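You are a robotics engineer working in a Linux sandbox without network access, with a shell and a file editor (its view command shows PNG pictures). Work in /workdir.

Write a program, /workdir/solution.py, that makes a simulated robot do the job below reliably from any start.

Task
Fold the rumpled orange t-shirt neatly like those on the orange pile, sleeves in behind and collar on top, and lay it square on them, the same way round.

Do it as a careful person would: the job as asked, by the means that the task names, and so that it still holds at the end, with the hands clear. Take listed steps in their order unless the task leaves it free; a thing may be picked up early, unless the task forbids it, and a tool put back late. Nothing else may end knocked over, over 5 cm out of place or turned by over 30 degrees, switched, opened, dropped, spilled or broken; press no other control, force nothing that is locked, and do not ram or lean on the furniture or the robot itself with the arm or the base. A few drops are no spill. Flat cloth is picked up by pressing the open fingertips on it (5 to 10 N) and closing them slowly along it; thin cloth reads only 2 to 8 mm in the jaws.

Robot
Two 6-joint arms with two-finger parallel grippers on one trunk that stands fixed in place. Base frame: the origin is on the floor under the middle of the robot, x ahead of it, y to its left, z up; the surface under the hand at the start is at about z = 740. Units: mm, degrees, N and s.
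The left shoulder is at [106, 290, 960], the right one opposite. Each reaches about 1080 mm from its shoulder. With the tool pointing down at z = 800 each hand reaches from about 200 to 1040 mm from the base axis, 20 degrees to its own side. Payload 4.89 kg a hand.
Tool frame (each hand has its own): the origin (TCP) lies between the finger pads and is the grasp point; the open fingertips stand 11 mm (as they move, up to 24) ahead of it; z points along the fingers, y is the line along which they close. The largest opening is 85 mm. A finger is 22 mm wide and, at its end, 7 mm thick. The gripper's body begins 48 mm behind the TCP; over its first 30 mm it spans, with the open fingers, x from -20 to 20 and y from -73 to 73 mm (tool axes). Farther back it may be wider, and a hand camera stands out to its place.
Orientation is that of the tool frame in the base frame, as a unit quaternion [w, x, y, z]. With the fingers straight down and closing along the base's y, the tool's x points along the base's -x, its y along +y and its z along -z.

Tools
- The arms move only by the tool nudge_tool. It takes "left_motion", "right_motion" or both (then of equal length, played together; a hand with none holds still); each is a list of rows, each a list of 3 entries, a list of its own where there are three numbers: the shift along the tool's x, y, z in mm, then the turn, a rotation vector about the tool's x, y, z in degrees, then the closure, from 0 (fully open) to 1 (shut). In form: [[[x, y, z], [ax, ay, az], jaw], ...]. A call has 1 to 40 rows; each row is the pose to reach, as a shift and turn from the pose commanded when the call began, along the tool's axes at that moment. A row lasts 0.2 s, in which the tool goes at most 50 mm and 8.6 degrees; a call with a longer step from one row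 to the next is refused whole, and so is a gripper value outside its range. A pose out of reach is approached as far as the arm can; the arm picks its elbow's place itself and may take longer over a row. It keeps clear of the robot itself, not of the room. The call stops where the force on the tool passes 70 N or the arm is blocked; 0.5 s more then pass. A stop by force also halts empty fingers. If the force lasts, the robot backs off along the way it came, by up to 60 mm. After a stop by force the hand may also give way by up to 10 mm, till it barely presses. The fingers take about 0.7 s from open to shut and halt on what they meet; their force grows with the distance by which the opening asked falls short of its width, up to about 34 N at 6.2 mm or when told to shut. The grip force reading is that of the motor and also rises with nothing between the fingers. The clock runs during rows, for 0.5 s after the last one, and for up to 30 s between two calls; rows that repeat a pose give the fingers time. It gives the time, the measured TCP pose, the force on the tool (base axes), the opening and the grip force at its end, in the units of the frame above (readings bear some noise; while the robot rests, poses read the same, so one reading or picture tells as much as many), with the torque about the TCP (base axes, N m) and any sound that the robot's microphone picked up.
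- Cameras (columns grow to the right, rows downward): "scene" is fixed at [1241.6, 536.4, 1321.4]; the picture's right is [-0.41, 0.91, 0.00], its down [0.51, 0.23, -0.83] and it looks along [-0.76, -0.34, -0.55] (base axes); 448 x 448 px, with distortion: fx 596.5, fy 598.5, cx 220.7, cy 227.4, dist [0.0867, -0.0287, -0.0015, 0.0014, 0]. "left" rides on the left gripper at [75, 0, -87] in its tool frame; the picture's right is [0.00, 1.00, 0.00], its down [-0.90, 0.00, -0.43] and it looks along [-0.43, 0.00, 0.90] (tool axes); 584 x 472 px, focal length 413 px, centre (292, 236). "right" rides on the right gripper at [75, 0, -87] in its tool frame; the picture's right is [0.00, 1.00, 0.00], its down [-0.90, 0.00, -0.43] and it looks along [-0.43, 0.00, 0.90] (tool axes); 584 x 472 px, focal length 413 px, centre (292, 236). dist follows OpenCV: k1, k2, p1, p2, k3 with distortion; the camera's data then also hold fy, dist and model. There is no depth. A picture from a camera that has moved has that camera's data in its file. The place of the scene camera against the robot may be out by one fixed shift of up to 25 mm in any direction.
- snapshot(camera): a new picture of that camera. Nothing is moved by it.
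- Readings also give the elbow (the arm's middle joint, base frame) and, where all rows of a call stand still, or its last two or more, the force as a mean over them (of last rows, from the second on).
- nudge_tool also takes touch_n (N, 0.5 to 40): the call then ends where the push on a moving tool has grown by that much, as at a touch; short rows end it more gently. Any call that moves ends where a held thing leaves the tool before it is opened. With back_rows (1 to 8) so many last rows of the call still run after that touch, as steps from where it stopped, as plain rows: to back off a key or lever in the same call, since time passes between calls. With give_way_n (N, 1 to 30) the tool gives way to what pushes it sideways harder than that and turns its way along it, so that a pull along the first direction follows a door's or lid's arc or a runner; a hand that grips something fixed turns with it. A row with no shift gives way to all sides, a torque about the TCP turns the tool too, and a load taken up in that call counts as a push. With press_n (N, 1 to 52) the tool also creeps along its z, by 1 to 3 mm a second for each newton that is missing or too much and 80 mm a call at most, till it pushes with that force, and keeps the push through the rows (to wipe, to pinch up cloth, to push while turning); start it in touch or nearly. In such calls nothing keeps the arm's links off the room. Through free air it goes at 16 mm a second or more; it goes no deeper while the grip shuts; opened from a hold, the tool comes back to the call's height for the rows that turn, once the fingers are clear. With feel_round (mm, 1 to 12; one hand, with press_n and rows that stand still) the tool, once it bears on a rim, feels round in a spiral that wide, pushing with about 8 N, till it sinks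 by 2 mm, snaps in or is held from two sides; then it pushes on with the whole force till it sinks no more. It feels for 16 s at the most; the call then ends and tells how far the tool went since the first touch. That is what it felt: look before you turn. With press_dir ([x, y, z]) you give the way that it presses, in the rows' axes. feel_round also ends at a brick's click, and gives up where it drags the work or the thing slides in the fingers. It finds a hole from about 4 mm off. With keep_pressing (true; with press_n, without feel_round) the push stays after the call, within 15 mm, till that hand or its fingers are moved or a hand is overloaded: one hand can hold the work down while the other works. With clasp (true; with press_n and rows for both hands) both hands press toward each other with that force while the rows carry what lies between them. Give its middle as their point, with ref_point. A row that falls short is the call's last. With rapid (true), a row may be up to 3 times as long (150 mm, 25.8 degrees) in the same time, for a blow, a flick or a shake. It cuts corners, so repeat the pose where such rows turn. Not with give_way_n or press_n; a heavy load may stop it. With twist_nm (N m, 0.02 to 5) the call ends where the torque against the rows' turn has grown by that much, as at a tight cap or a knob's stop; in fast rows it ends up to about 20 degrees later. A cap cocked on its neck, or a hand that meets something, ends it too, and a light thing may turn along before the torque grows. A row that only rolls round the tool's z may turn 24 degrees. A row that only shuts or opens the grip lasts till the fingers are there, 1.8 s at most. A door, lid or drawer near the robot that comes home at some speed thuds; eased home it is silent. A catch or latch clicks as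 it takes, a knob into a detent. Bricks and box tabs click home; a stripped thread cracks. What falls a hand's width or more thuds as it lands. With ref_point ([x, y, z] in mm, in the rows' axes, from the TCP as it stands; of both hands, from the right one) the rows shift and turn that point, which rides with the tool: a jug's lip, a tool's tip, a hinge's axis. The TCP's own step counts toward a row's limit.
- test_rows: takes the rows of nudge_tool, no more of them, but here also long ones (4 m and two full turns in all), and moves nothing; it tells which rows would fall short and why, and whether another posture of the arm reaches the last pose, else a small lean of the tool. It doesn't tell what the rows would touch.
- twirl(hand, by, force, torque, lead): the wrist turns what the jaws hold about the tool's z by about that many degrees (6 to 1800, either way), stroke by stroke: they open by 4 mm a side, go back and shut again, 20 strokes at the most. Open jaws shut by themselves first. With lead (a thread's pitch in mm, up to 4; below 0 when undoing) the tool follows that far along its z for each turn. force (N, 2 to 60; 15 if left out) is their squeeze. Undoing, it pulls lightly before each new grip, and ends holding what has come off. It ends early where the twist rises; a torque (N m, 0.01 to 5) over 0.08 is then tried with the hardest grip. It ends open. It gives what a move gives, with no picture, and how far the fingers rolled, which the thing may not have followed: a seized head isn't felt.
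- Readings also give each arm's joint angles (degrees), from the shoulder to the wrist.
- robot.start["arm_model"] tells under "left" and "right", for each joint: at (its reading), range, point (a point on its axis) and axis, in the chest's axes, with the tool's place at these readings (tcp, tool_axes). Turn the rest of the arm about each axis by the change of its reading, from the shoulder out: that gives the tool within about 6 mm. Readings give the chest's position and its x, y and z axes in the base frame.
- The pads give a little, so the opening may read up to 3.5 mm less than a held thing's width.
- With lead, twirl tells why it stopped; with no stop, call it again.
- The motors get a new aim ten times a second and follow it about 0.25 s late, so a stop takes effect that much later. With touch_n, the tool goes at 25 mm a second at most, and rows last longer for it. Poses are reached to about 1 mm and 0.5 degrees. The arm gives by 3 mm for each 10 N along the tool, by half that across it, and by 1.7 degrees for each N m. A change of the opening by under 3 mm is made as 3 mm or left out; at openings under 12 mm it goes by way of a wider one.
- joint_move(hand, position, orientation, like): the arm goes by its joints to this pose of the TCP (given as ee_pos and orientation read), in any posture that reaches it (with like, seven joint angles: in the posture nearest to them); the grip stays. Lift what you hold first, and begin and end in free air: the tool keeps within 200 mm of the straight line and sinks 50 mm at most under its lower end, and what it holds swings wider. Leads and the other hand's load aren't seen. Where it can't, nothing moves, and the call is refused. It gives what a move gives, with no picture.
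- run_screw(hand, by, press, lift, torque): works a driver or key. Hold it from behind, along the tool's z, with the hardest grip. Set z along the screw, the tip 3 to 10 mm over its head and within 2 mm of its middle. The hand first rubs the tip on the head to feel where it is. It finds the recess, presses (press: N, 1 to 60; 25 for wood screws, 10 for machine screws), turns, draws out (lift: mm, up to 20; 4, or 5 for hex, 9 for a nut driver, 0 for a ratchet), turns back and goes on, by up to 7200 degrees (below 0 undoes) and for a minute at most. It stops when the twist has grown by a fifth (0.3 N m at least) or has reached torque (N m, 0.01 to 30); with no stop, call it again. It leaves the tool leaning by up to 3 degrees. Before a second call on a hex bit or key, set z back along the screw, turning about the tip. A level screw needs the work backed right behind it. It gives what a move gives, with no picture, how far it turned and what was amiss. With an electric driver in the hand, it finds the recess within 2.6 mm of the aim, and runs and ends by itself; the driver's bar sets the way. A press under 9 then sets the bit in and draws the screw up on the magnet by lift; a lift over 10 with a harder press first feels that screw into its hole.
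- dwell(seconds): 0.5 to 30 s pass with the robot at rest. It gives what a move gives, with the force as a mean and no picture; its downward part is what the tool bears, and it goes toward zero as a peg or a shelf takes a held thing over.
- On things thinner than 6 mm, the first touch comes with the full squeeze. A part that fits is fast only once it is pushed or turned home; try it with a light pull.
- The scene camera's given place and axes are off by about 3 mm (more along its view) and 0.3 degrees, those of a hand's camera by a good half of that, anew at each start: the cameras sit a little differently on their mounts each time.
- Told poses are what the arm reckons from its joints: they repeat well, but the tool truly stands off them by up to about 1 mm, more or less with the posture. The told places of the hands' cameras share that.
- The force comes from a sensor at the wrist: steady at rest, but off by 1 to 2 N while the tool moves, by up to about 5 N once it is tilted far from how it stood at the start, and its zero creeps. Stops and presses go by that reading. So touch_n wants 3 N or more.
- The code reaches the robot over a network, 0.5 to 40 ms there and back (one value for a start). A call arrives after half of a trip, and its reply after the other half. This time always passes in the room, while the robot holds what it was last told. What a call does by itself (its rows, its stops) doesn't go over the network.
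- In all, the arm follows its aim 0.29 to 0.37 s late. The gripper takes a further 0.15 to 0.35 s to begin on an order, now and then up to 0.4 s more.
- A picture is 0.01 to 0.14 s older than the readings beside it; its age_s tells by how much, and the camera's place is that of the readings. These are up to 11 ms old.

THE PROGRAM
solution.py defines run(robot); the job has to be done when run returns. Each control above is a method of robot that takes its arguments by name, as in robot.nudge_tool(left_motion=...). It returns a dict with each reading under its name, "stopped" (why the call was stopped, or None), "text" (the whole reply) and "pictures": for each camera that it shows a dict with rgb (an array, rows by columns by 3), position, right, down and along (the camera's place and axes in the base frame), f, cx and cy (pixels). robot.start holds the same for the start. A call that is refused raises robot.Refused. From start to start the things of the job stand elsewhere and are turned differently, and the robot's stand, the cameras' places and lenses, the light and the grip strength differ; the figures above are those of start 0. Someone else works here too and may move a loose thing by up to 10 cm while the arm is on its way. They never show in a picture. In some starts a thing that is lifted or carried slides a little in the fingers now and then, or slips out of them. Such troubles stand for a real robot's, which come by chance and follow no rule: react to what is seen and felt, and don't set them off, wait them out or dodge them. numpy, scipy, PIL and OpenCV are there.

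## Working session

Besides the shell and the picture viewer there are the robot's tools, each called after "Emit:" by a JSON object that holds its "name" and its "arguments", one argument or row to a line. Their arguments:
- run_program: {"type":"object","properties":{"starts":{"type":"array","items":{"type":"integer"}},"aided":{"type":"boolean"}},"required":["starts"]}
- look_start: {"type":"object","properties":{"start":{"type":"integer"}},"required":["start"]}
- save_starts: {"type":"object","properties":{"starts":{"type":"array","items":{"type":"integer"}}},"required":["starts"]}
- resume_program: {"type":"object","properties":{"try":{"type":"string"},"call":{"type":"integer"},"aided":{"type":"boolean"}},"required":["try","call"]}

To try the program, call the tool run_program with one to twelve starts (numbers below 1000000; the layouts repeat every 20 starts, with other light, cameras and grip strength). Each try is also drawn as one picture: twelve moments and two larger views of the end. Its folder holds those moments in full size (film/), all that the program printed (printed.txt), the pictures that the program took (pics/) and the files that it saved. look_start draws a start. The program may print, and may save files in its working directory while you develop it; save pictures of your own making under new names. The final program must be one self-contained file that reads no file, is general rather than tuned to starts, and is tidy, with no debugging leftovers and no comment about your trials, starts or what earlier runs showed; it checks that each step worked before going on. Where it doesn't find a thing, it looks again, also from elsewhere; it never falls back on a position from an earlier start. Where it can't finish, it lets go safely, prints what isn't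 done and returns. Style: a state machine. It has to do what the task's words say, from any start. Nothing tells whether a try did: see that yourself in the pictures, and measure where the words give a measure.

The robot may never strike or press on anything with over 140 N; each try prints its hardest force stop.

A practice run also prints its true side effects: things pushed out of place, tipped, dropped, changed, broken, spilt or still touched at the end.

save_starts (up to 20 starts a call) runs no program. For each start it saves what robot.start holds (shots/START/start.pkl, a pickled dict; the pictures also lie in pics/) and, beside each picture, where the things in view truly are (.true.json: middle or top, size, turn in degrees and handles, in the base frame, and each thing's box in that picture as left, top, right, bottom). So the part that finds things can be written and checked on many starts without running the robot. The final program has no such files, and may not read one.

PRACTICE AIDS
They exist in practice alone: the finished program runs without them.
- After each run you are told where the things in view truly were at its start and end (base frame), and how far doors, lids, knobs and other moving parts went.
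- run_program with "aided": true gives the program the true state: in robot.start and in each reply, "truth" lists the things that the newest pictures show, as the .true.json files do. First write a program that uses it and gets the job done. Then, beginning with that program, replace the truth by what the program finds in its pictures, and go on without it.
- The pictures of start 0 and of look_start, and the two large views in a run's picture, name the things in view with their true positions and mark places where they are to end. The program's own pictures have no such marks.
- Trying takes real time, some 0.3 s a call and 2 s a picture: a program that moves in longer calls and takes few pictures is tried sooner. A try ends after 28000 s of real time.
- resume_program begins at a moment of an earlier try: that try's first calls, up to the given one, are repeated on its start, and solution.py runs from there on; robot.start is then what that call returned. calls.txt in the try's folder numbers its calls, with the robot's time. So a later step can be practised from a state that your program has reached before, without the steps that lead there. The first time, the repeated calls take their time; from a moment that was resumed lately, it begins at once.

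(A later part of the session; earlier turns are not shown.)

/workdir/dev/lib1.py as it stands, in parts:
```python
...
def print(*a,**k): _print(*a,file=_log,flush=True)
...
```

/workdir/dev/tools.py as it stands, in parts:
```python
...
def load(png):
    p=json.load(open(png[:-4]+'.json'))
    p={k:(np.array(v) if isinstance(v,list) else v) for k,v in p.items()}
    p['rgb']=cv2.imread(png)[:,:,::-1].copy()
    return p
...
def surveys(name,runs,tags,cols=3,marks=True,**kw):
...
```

```bash
cd /workdir; cat dev/e3.py; cat dev/tools.py
```

```text
def ang(u): return np.degrees(np.arctan2(u[1], u[0]))
def stretch(b, d0, dmax, lim=1.2, step=24):
    u = unit(b.cmd["left"][0] - b.cmd["right"][0])
    T = lambda: (b.force("right") - b.force("left")) @ u / 2
    f0 = T(); d = d0
    while d < dmax:
        d += step
        b.go(**{h: (b.cmd[h][0] + SIDE[h] * u * step / 2,) for h in HANDS})
        print("   d", round(d), "T", round(T() - f0, 1))
        if T() - f0 > lim: break
    return d

def run(robot):
    b = Bot(robot)
    try: job(b)
    except RuntimeError as e: _print("abort", e); b.say("abort")
    _print("sim", b.r["clock"], "real", round(time.time() - b.t0))

def job(b):
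    c = np.array(b.shirt()["centre"])
    lane = {548: 0, 549: 1, 614: 2, 628: 3, 719: 4, 737: 5}[int(c[0])]
    xe = [210, 210, 260, 260, 360, 210][lane]
    y0 = [-150, -160, -210, -235, -90, -250][lane]
    pile = [t for t in b.r["truth"] if "yaw" in t][0]
    OC = lambda: np.array(b.shirt()["own_corners"])
    b.survey("heap", c[1], xs=(c[0] - 200, c[0]), dy=180)
    u = unit(c[:2] - OC()[0, :2]); yl = wrap(ang(u))
    b.go(right=([450, -400, 1100], DOWN))
    b.pinch({"left": (OC()[0, :2] + 13 * u, yl)}, w=28); b.held("left")
    xl = max(xe + 200, 480)
    yt = y0 + 130
    p = b.pos("left")
    b.via({"left": [at(p, 900), [xl, yt + 60, 1250], [xl, yt, 1540]]}, {"left": yl}, speed=450, hold=2); b.say("hang"); b.held("left"); b.truth()
    b.via({"left": [[xl, yt + 30, 1440], [xl, yt + 250, 1220], [xl, yt + 560, 900]]}, {"left": yl}, speed=400); b.say("line"); b.truth()
    b.go(right=b.view("right", xl - 100, yt, zmax=1200), speed=600); pickle.dump(([b.snap("right")], b.shirt()), open("survey_tail.pkl", "wb"))
    oc = OC(); k = int(np.argmin(oc[:, 1])); print("tail is", k)
    b.pinch({"right": (oc[k, :2] + [0, 20], 0)}, w=40); b.held("right")
    d = np.linalg.norm(b.pos("left") - b.pos("right")); print("dist", d)
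    yc = y0 + 400; yaw = {"left": yl, "right": 0}
    xf = max(xe, 260) + 60
    def both(pts, d, yc): return {h: [[x, yc + SIDE[h] * d / 2, z] for x, z in pts] for h in HANDS}
    b.via(both([(xl, 1000), (xf + 480, 1270)], d - 30, yc), yaw, speed=400); b.say("lifted"); b.held(*HANDS)
    d = stretch(b, d - 30, 800) - 15
    b.via(both([(xf + 480, 1190), (xf + 300, 960), (xf + 120, 810), (xf + 20, 775)], d, yc), yaw, speed=350); b.say("laid"); b.held(*HANDS)
    b.release(HANDS)
    b.survey("diag", yc)
    # shoulders from the truth
    oc = OC()[:, :2]; N = np.array(b.shirt()["neck"][:2]); down = unit((oc[2] + oc[3]) / 2 - N)
    sh = sorted([N + 0.5 * (oc[k] - N) - 5 * down for k in (2, 3)], key=lambda q: -q[1])
    ya = wrap(ang(down) + 90)
    b.pinch({"left": (sh[0], ya), "right": (sh[1], ya)}, w=40); b.held(*HANDS)
    d = np.linalg.norm(sh[0] - sh[1]); print("shoulder dist", d, "yaw", ya)
    turn = wrap(90 - ang(sh[0] - sh[1]), 360); y1 = ya + turn
    if abs(y1) > 130: y1 = np.sign(y1) * 130
    yc = y0 + 390; yaw = {"left": y1, "right": y1}
    xs = max(xe + 50, 330)
    up = {h: (at(b.pos(h), 950), reach(h, at(b.pos(h), 950), ya)) for h in HANDS}
    b.go(**{h: [up[h], ([xs + 500, yc + SIDE[h] * (d - 15) / 2, 1430], reach(h, [xs + 500, yc + SIDE[h] * (d - 15) / 2, 1430], y1))] for h in HANDS}, speed=400, hold=2); b.say("by shoulders"); b.held(*HANDS); b.truth(); b.snap("scene")
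    if lane % 2 == 0:
        b.via(both([(xs + 600, 1370), (xs + 580, 1290), (xs + 350, 1000), (xs + 130, 810), (xs, 775)], d - 5, yc), yaw, speed=350)
    else:
        b.via(both([(xs + 300, 1400)], d - 5, yc), yaw, speed=400)
        b.via(both([(xs + 600, 1330), (xs + 560, 1050), (xs + 350, 860), (xs + 130, 790), (xs, 775)], d - 5, yc), yaw, speed=700, acc=3000)
    b.say("laid"); b.held(*HANDS)
    b.release(HANDS)
    b.survey("flat", yc, xs=(xs + 50, xs + 350))
    oc = OC()[:, :2]; N = np.array(b.shirt()["neck"][:2]); hm = (oc[0] + oc[1]) / 2
    U = unit(hm - N); V = np.array([-U[1], U[0]]); a = ang(U)
    loc = lambda q: np.array([(q - N) @ U, (q - N) @ V]); wor = lambda s, t: N + s * U + t * V
    print("local", [loc(q).round().tolist() for q in oc])
    hem = dict(zip(HANDS, sorted([loc(q) for q in oc[:2]], key=lambda q: -q[1])))
    slv = dict(zip(HANDS, sorted([loc(q) for q in oc[2:]], key=lambda q: -q[1])))
    def arc(s0, v0, v1, zend=780, k=0.42):
        return [at(wor(s0, v0 + (v1 - v0) * (1 - np.cos(t)) / 2), 770 + (zend - 770) * t / np.pi + abs(v1 - v0) * k * np.sin(t)) for t in np.linspace(0, np.pi, 7)[1:]]
    for h in HANDS:
        s0, v0 = slv[h] + [30, -SIDE[h] * 45]
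        b.pinch({h: (wor(s0, v0), a)}, w=40); b.held(h)
        b.via({h: arc(s0, v0, SIDE[h] * 300 - v0, 785)}, {h: a}, speed=250); b.say("sleeve")
        b.release([h], up=120)
        b.go(**{h: b.view(h, 450, yc + SIDE[h] * 200)}, speed=650); b.snap(h)
    ve = [70, 70, 40, 40, 55, 10][lane]
    sp = {h: hem[h] + [-25, -SIDE[h] * 15] for h in HANDS}
    for h in HANDS:
        b.pinch({h: (wor(*sp[h]), a)}, w=40); b.held(h)
        b.via({h: arc(sp[h][0], sp[h][1], SIDE[h] * (ve + 10), 780)}, {h: a}, speed=200); b.say("hem")
        b.release([h], up=120)
        b.go(**{h: b.view(h, 600, yc + SIDE[h] * 200)}, speed=650); b.snap(h)
    b.survey("strip", yc, xs=(xs + 50, xs + 350))
    # half fold
    if lane % 2 == 0: s0, v0, ya = 25, 115, wrap(a + 90); w = 55
    else: s0, v0, ya = 45, 130, a; w = 55
    b.pinch({h: (wor(s0, SIDE[h] * v0), ya) for h in HANDS}, w=w, z=TZ + 10); b.held(*HANDS)
    ell = 372 - s0
    prof = [(s0 + 10, 830), (s0 + 120, 870), (s0 + 450, 880), (s0 + 2 * ell - 90, 850), (s0 + 2 * ell - 20, 800)] if lane < 2 else [(s0 - 30, 900), (s0 + 60, 1070), (s0 + 230, 1060), (s0 + 2 * ell - 200, 880), (s0 + 2 * ell - 130, 800)]
    b.via({h: [at(wor(s, SIDE[h] * v0), z) for s, z in prof] for h in HANDS}, {h: ya for h in HANDS}, speed=250); b.say("half"); b.held(*HANDS)
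    b.release(HANDS, up=100)
    b.survey("half", yc, xs=(600, 800), dy=170)
    p, R = cam_pose([700, y0 - 150, 900], [750, yc, 760]); b.go(right=(p, R)); b.snap("right")
import numpy as np, cv2, pickle, glob, json, os
def load(png):
    p=json.load(open(png[:-4]+'.json'))
    p={k:(np.array(v) if isinstance(v,list) else v) for k,v in p.items()}
    p['rgb']=cv2.imread(png)[:,:,::-1].copy()
    return p
def project(p,X):
    d=np.asarray(X,float)-p['position']
    z=d@p['along']; x=d@p['right']/z; y=d@p['down']/z
    if 'dist' in p:
        k1,k2,p1,p2,k3=p['dist']; r2=x*x+y*y; g=1+k1*r2+k2*r2*r2+k3*r2**3
        x,y=x*g+2*p1*x*y+p2*(r2+2*x*x), y*g+p1*(r2+2*y*y)+2*p2*x*y
        z=np.where(r2>1.0,-1,z)
    u=p['cx']+p['f']*x; v=p['cy']+p.get('fy',p['f'])*y
    return np.where(z>0,u,-1e4),np.where(z>0,v,-1e4)
def ortho(p,z=740,x0=100,x1=1300,y0=-900,y1=1300,res=2.0):
    xs=np.arange(x0,x1,res); ys=np.arange(y0,y1,res)
    X,Y=np.meshgrid(xs,ys,indexing='ij')
    u,v=project(p,np.stack([X,Y,np.full_like(X,z)],-1))
    im=cv2.remap(p['rgb'],u.astype('f4'),v.astype('f4'),cv2.INTER_LINEAR)
    return im
def grid(im,x0=100,y0=-900,res=2.0,step=100):
    im=im.copy()
    for x in range(int(np.ceil(x0/step)*step),int(x0+im.shape[0]*res),step):
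        r=int((x-x0)/res); im[r,::4]=(0,255,255); cv2.putText(im,str(x),(0,r),0,0.35,(0,255,0))
    for y in range(int(np.ceil(y0/step)*step),int(y0+im.shape[1]*res),step):
        c=int((y-y0)/res); im[::4,c]=(0,255,255); cv2.putText(im,str(y),(c,10),0,0.35,(0,255,0))
    return im
def save(name,im): cv2.imwrite('/workdir/pics/'+name+'.png',np.ascontiguousarray(im[:,:,::-1]))
def sheet(name,files,cols=4,h=380):
    ims=[]
    for f in files:
        im=cv2.imread(f); w=int(h*584/472)
        im=cv2.resize(im,(int(im.shape[1]*h/im.shape[0]),h),interpolation=cv2.INTER_AREA)
        c=np.zeros((h,max(w,im.shape[1]),3),'u1'); c[:,:im.shape[1]]=im; c=c[:,:w].copy()
        cv2.putText(c,os.path.basename(f)[:-4],(3,14),0,0.5,(0,255,0),1); ims.append(c)
    while len(ims)%cols: ims.append(np.zeros_like(ims[0]))
    cv2.imwrite('/workdir/pics/'+name+'.png',np.vstack([np.hstack(ims[i:i+cols]) for i in range(0,len(ims),cols)]))
FING=np.zeros((472,584),'u1')
for P in ([(0,380),(100,280),(155,280),(165,360),(120,472),(0,472)],):
    P=np.array(P); cv2.fillPoly(FING,[P],1); cv2.fillPoly(FING,[np.c_[584-P[:,0],P[:,1]]],1)
def mosaic(pics,z=745,x0=150,x1=1150,y0=-400,y1=700,res=2.0):
    xs=np.arange(x0,x1,res); ys=np.arange(y0,y1,res)
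    X,Y=np.meshgrid(xs,ys,indexing='ij'); G=np.stack([X,Y,np.full_like(X,z)],-1)
    best=np.full(X.shape,1e9); im=np.zeros(X.shape+(3,),'u1')
    for p in pics:
        u,v=project(p,G); u=u.astype('f4'); v=v.astype('f4')
        ok=cv2.remap(1-FING,u,v,cv2.INTER_NEAREST)>0
        d=np.hypot(X-p['position'][0],Y-p['position'][1])/(p['position'][2]-z)
        m=ok&(d<best); best[m]=d[m]; im[m]=cv2.remap(p['rgb'],u,v,cv2.INTER_LINEAR)[m]
    return im
def surveys(name,runs,tags,cols=3,marks=True,**kw):
    T=[]; k=dict(x0=150,x1=1150,y0=-400,y1=700,res=2.0); k.update(kw)
    for tag in tags:
        for r in runs:
            f=f'/workdir/runs/{r}/survey_{tag}.pkl'
            if os.path.exists(f):
                pics,t=pickle.load(open(f,'rb')); im=mosaic(pics,**k)
                if t and marks:
                    for i,q in enumerate(t['own_corners']+[t['neck']]):
                        cv2.putText(im,str(i),(int((q[1]-k['y0'])/k['res'])-4,int((q[0]-k['x0'])/k['res'])+4),0,0.45,(0,255,255),1)
            else: im=mosaic([],**k)
            cv2.putText(im,r+' '+tag,(30,25),0,0.5,(255,255,0),1); T.append(grid(im,k['x0'],k['y0'],k['res'],200))
    while len(T)%cols: T.append(T[0]*0)
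    save(name,np.vstack([np.hstack(T[i:i+cols]) for i in range(0,len(T),cols)]))
```

```bash
cd /workdir/dev; python3 -c "
from tools import *
R=['007_start%d'%k for k in (6,10,13,17,19,18)]
surveys('s',R,['diag'],cols=3)
surveys('o',R,['flat'],cols=3)
"; cat ../runs/007_start6/log.txt | cut -c1-220
```

```text
#6 [4.0s 9r] survey heap  l:[606, 181, 1309] F[-0.6, -0.7, -0.2] w85.3 r:[606, -179, 1289] F[-0.1, 0.0, -0.3] w85.3
   truth [548, 1, 781] [[429, 81, 742], [553, 19, 741], [443, -49, 743], [503, 97, 741]] [680, -46, 749] 0.13 881.0
#10 [9.5s 23r] down  l:[440, 74, 770] F[-0.8, 0.5, 0.1] w27.9 r:[450, -400, 1100] F[0.1, 0.0, 0.2] w85.3
#11 [12.7s 70r] pinch  l:[440, 73, 767] F[-0.9, -1.0, 7.5] w2.3 r:[450, -400, 1100] F[0.3, 0.1, -0.1] w85.3
#12 [16.0s 124r] hang  l:[483, -23, 1537] F[0.0, -0.1, -0.1] w2.1 r:[450, -400, 1100] F[0.1, 0.3, -0.1] w85.3
   truth [512, -56, 1065] [[485, -29, 1508], [596, -58, 1072], [464, -120, 741], [588, -52, 980]] [528, -31, 819] 0.07 1532.0
#13 [19.5s 181r] line  l:[478, 540, 899] F[-0.3, -0.5, 0.1] w2.1 r:[450, -400, 1100] F[0.0, 0.0, -0.1] w85.3
   truth [504, 137, 769] [[468, 548, 873], [543, 269, 741], [487, -129, 745], [515, 76, 744]] [512, -12, 742] 0.27 885.0
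tail is 2
#18 [24.7s 267r] down  l:[479, 540, 899] F[-0.5, -0.9, -0.3] w2.1 r:[488, -109, 771] F[-0.2, -0.3, 5.6] w39.9
#19 [33.1s 435r] pinch  l:[479, 540, 899] F[-0.4, -0.9, -0.5] w2.1 r:[488, -109, 770] F[-0.2, 1.8, 7.1] w2.7
dist 661.1647525390325
#20 [35.8s 490r] lifted  l:[800, 565, 1268] F[-0.9, -0.3, -0.8] w2.3 r:[799, -64, 1266] F[0.2, 0.3, -0.6] w2.7
   d 655 T 0.7
   d 679 T 0.8
   d 703 T 0.8
   d 727 T 2.2
#25 [42.6s 591r] laid  l:[338, 606, 776] F[0.1, -1.3, -0.3] w2.1 r:[339, -106, 773] F[0.5, 0.6, 0.9] w2.7
#26 [45.3s 629r] released  l:[338, 605, 857] F[-0.4, -0.6, -0.5] w39.9 r:[338, -106, 854] F[-0.4, 0.4, 0.0] w39.9
#33 [51.3s 642r] survey diag  l:[699, 449, 1248] F[-0.4, -0.5, -0.2] w83.6 r:[688, 21, 1086] F[-0.3, 0.3, -0.3] w84.0
   truth [498, 185, 745] [[322, 590, 743], [610, 248, 741], [341, -120, 754], [804, 335, 744]] [685, -12, 742] 0.69 768.0
#37 [56.4s 666r] down  l:[748, 159, 766] F[-0.3, -0.3, 0.2] w36.8 r:[516, -70, 766] F[-0.5, 0.0, -0.2] w39.3
#38 [64.8s 876r] pinch  l:[748, 159, 766] F[0.1, -0.1, 6.4] w2.3 r:[516, -70, 767] F[0.3, -0.1, 6.9] w3.6
shoulder dist 324.57433663184156 yaw 43.271772349501475
#39 [68.3s 993r] by shoulders  l:[830, 394, 1426] F[-0.8, 0.0, 0.5] w2.3 r:[834, 85, 1424] F[1.2, -0.7, -0.8] w3.6
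   truth [844, 225, 1168] [[815, 403, 797], [867, 146, 842], [864, 53, 1234], [798, 406, 1254]] [880, 232, 1342] 0.11 1432.0
   out of reach right [ 930.   80. 1370.] 811
#41 [72.4s 1149r] laid  l:[331, 400, 772] F[0.3, -1.1, 0.6] w2.3 r:[329, 80, 774] F[1.6, 0.2, 3.4] w3.1
#42 [75.2s 1179r] released  l:[331, 400, 855] F[-0.4, -0.7, -0.4] w40.3 r:[330, 79, 855] F[0.2, 0.2, -0.2] w40.3
#49 [81.5s 1197r] survey flat  l:[740, 439, 1207] F[-0.5, 0.1, -0.5] w85.3 r:[720, -21, 1085] F[-0.5, 0.5, -0.5] w85.3
   truth [557, 218, 750] [[800, 401, 742], [865, 134, 746], [472, 18, 748], [468, 433, 741]] [391, 232, 746] 0.59 786.0
local [[421.0, 136.0], [465.0, -136.0], [64.0, -220.0], [93.0, 194.0]]
#52 [85.8s 1209r] down  l:[503, 391, 768] F[-0.6, -0.6, 3.4] w39.3 r:[720, -21, 1086] F[-0.3, 0.0, -0.2] w85.3
#53 [98.3s 1374r] pinch  l:[503, 391, 767] F[-1.9, -0.2, 7.0] w3.1 r:[720, -21, 1085] F[0.0, 0.1, -0.2] w85.3
#54 [99.3s 1390r] sleeve  l:[501, 392, 782] F[-1.4, -0.3, -0.8] w3.1 r:[720, -21, 1085] F[0.1, 0.1, -0.1] w85.3
```

View /workdir/pics/s.png

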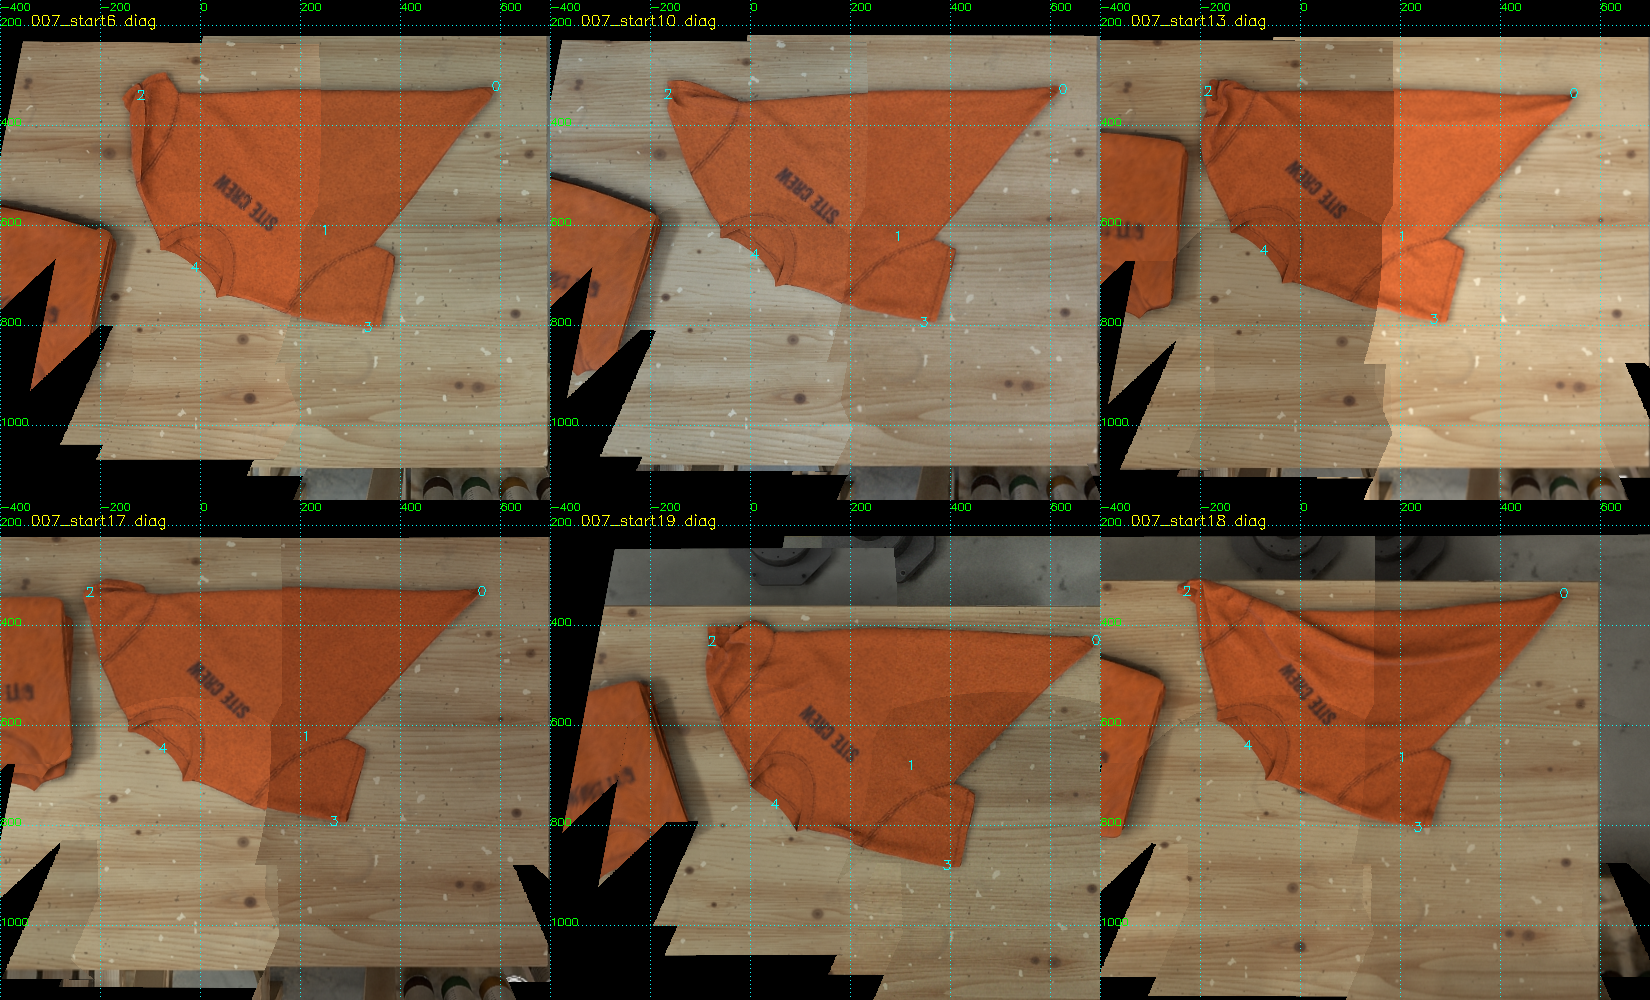

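View /workdir/pics/o.png

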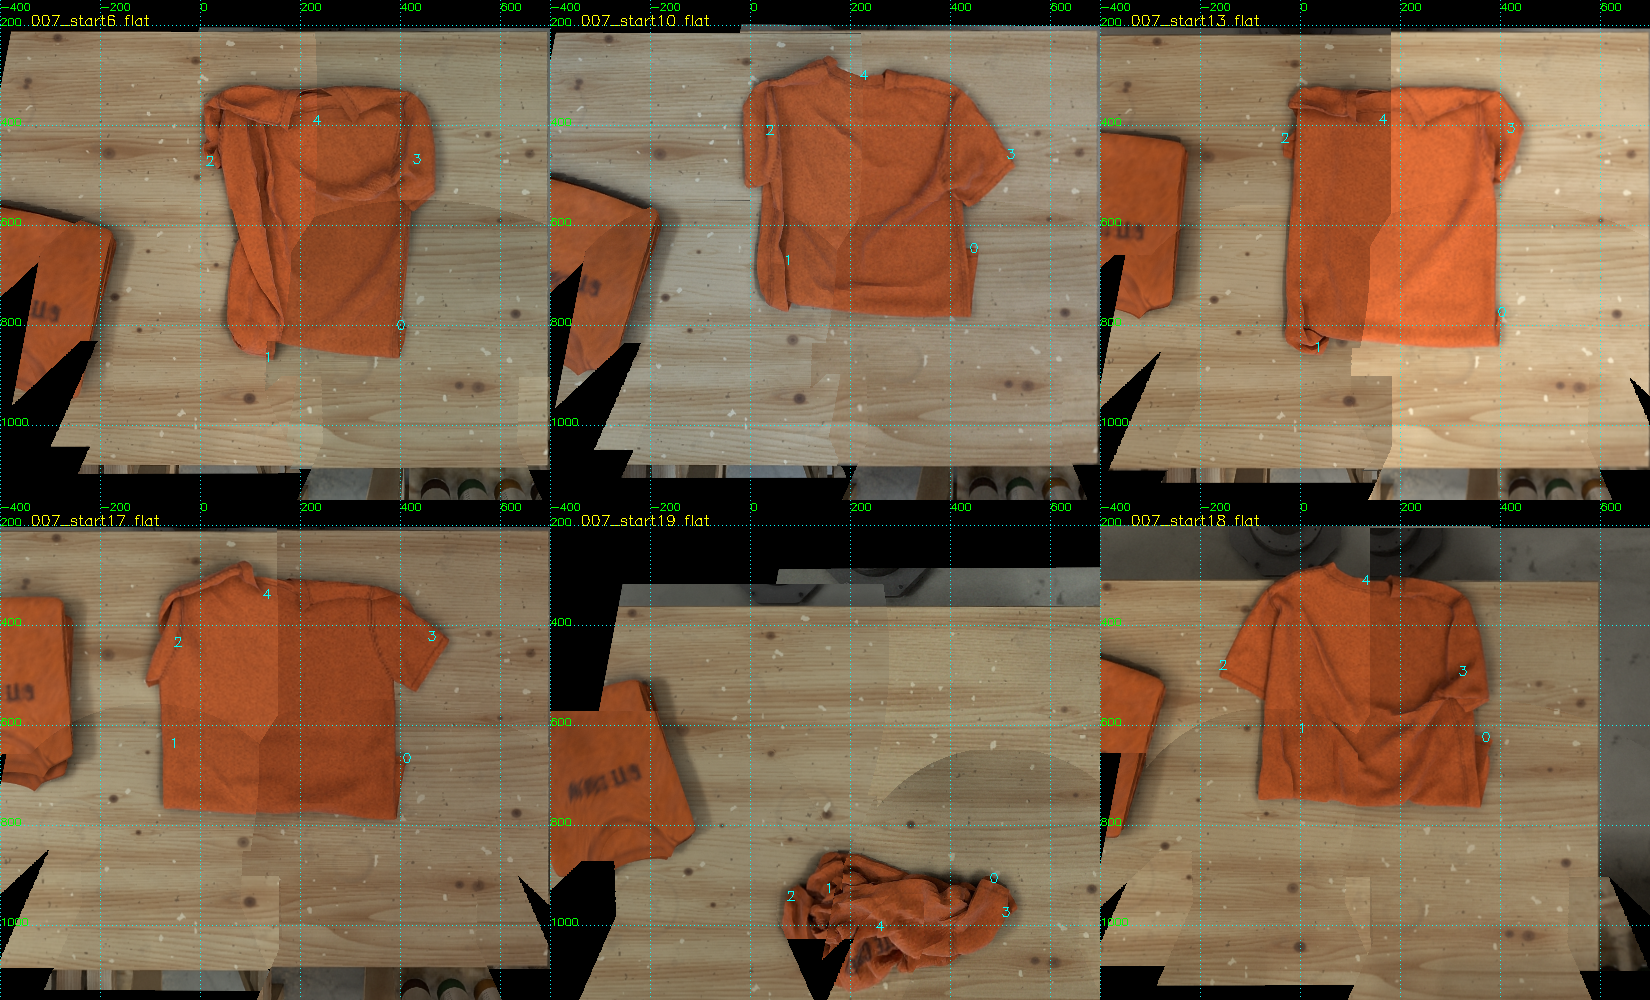

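```bash
cd /workdir/dev; python3 -c "
import pickle,numpy as np,json,glob
s=pickle.load(open('../shots/13/start.pkl','rb'))
print(s.keys())
for h in ('left','right'):
    m=s['arm_model'][h]
    print(h, m if not isinstance(m,dict) else {k:(v if k!='joints' else [(j['at'],j['range']) for j in v]) for k,v in m.items()})
for k in range(20):
    T=[]
    for f in glob.glob(f'../shots/{k}/pics/*.true.json'):
        t=json.load(open(f)); t=t if isinstance(t,list) else t.get('things',t)
        T+=[x for x in t if 'yaw' in x]
    print(k,[(np.round(x.get('centre',x.get('middle',[0]))).tolist(),x['yaw'],x.get('name')) for x in T][:3])
"; cat ../runs/007_start13/calls.txt | cut -c1-200 | head -30
```

```text
dict_keys(['stopped', 'text', 'clock', 'left_ee_pos', 'left_orientation', 'left_ft_force', 'left_moment', 'left_width', 'left_grip_force', 'left_joint angles', 'left_elbow', 'right_ee_pos', 'right_orientation', 'right_ft_force', 'right_moment', 'right_width', 'right_grip_force', 'right_joint angles', 'right_elbow', 'chest position', 'chest axes', 'pictures', 'arm_model'])
left {'at': [8.92, 15.45, 0.0, 80.58, 96.02, 89.99, 8.92], 'range': [[-170.0, 170.0], [-95.0, 112.0], [0.0, 0.0], [2.0, 164.0], [-66.0, 273.0], [-170.0, 170.0], [-175.0, 175.0]], 'point': [[60.0, 420.0, 0.0], [38.6, 283.7, 0.0], [38.6, 283.7, 0.0], [170.7, 395.5, 409.6], [555.9, 335.0, 368.5], [536.2, 209.6, 368.5], [634.9, 194.1, 268.5]], 'axis': [[0.0, 0.0, -1.0], [0.1551, 0.9879, 0.0], [0.0, 0.0, 0.0], [0.1551, 0.9879, 0.0], [-0.1551, -0.9879, 0.0], [0.9879, -0.1551, 0.0], [0.0, 0.0002, 1.0]], 'slides': [False, False, False, False, False, False, False], 'tcp': [634.9, 194.0, 126.5], 'tool_axes': [[-1.0, 0.0001, 0.0], [0.0001, 1.0, -0.0002], [0.0, -0.0002, -1.0]]}
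right {'at': [11.75, 2.1, 0.0, 91.83, 94.01, 89.93, 11.82], 'range': [[-170.0, 170.0], [-95.0, 112.0], [0.0, 0.0], [2.0, 164.0], [-66.0, 273.0], [-170.0, 170.0], [-175.0, 175.0]], 'point': [[60.0, -420.0, 0.0], [31.9, -284.9, 0.0], [31.9, -284.9, 0.0], [73.8, -410.0, 424.7], [456.7, -330.3, 397.9], [430.8, -206.0, 397.9], [528.8, -185.5, 298.0]], 'axis': [[0.0, 0.0, 1.0], [-0.2037, 0.979, 0.0], [0.0, 0.0, 0.0], [-0.2037, 0.979, 0.0], [0.2037, -0.979, 0.0], [-0.979, -0.2037, -0.0014], [0.0011, 0.0014, -1.0]], 'slides': [False, False, False, False, False, False, False], 'tcp': [529.0, -185.3, 156.0], 'tool_axes': [[-1.0, 0.0012, -0.0011], [0.0012, 1.0, 0.0014], [0.0011, 0.0014, -1.0]]}
0 [([722.0, -2.0, 769.0], -98.0, 'folded orange t-shirt'), ([737.0, -14.0, 749.0], -101.0, 'folded orange t-shirt'), ([722.0, -2.0, 769.0], -98.0, 'folded orange t-shirt')]
1 []
2 []
3 [([567.0, -387.0, 769.0], -79.0, 'folded orange t-shirt'), ([583.0, -384.0, 749.0], -82.0, 'folded orange t-shirt'), ([567.0, -387.0, 769.0], -79.0, 'folded orange t-shirt')]
4 []
5 [([763.0, -268.0, 769.0], -81.0, 'folded orange t-shirt'), ([779.0, -264.0, 749.0], -84.0, 'folded orange t-shirt'), ([763.0, -268.0, 769.0], -81.0, 'folded orange t-shirt')]
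6 [([755.0, -335.0, 769.0], -103.0, 'folded orange t-shirt'), ([768.0, -342.0, 749.0], -106.0, 'folded orange t-shirt'), ([755.0, -335.0, 769.0], -103.0, 'folded orange t-shirt')]
7 [([700.0, -374.0, 769.0], -106.0, 'folded orange t-shirt'), ([712.0, -377.0, 749.0], -109.0, 'folded orange t-shirt'), ([700.0, -374.0, 769.0], -106.0, 'folded orange t-shirt')]
8 [([640.0, -387.0, 769.0], -68.0, 'folded orange t-shirt'), ([655.0, -394.0, 749.0], -71.0, 'folded orange t-shirt'), ([640.0, -387.0, 769.0], -68.0, 'folded orange t-shirt')]
9 [([730.0, -335.0, 769.0], -70.0, 'folded orange t-shirt'), ([745.0, -340.0, 749.0], -72.0, 'folded orange t-shirt'), ([730.0, -335.0, 769.0], -70.0, 'folded orange t-shirt')]
10 [([701.0, -354.0, 769.0], -107.0, 'folded orange t-shirt'), ([713.0, -357.0, 749.0], -110.0, 'folded orange t-shirt'), ([701.0, -354.0, 769.0], -107.0, 'folded orange t-shirt')]
11 []
12 [([667.0, -287.0, 769.0], -71.0, 'folded orange t-shirt'), ([682.0, -292.0, 749.0], -74.0, 'folded orange t-shirt'), ([667.0, -287.0, 769.0], -71.0, 'folded orange t-shirt')]
13 [([592.0, -372.0, 769.0], -95.0, 'folded orange t-shirt'), ([608.0, -386.0, 749.0], -97.0, 'folded orange t-shirt'), ([592.0, -372.0, 769.0], -95.0, 'folded orange t-shirt')]
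14 []
15 []
16 []
17 [([545.0, -388.0, 769.0], -93.0, 'folded orange t-shirt'), ([562.0, -400.0, 749.0], -96.0, 'folded orange t-shirt'), ([545.0, -388.0, 769.0], -93.0, 'folded orange t-shirt')]
18 [([642.0, -439.0, 769.0], -105.0, 'folded orange t-shirt'), ([654.0, -444.0, 749.0], -108.0, 'folded orange t-shirt'), ([642.0, -439.0, 769.0], -105.0, 'folded orange t-shirt')]
19 [([711.0, -283.0, 769.0], -72.0, 'folded orange t-shirt'), ([726.0, -286.0, 749.0], -75.0, 'folded orange t-shirt'), ([711.0, -283.0, 769.0], -72.0, 'folded orange t-shirt')]
1 2.1 s nudge_tool
2 2.1 s snapshot
3 2.1 s snapshot
4 3.9 s nudge_tool
5 3.9 s snapshot
6 4.0 s snapshot
7 5.8 s nudge_tool
8 7.6 s nudge_tool
9 7.7 s snapshot
10 9.1 s nudge_tool
11 13.5 s nudge_tool
12 16.8 s nudge_tool
13 20.2 s nudge_tool
14 22.1 s nudge_tool
15 22.1 s snapshot
16 24.0 s nudge_tool
17 24.0 s snapshot
18 25.4 s nudge_tool
19 29.1 s nudge_tool
20 31.8 s nudge_tool
21 32.9 s nudge_tool
22 33.7 s nudge_tool
23 34.5 s nudge_tool
24 35.4 s nudge_tool
25 38.6 s nudge_tool
26 41.2 s nudge_tool
27 42.8 s nudge_tool
28 45.1 s nudge_tool
29 45.1 s snapshot
30 45.1 s snapshot
```

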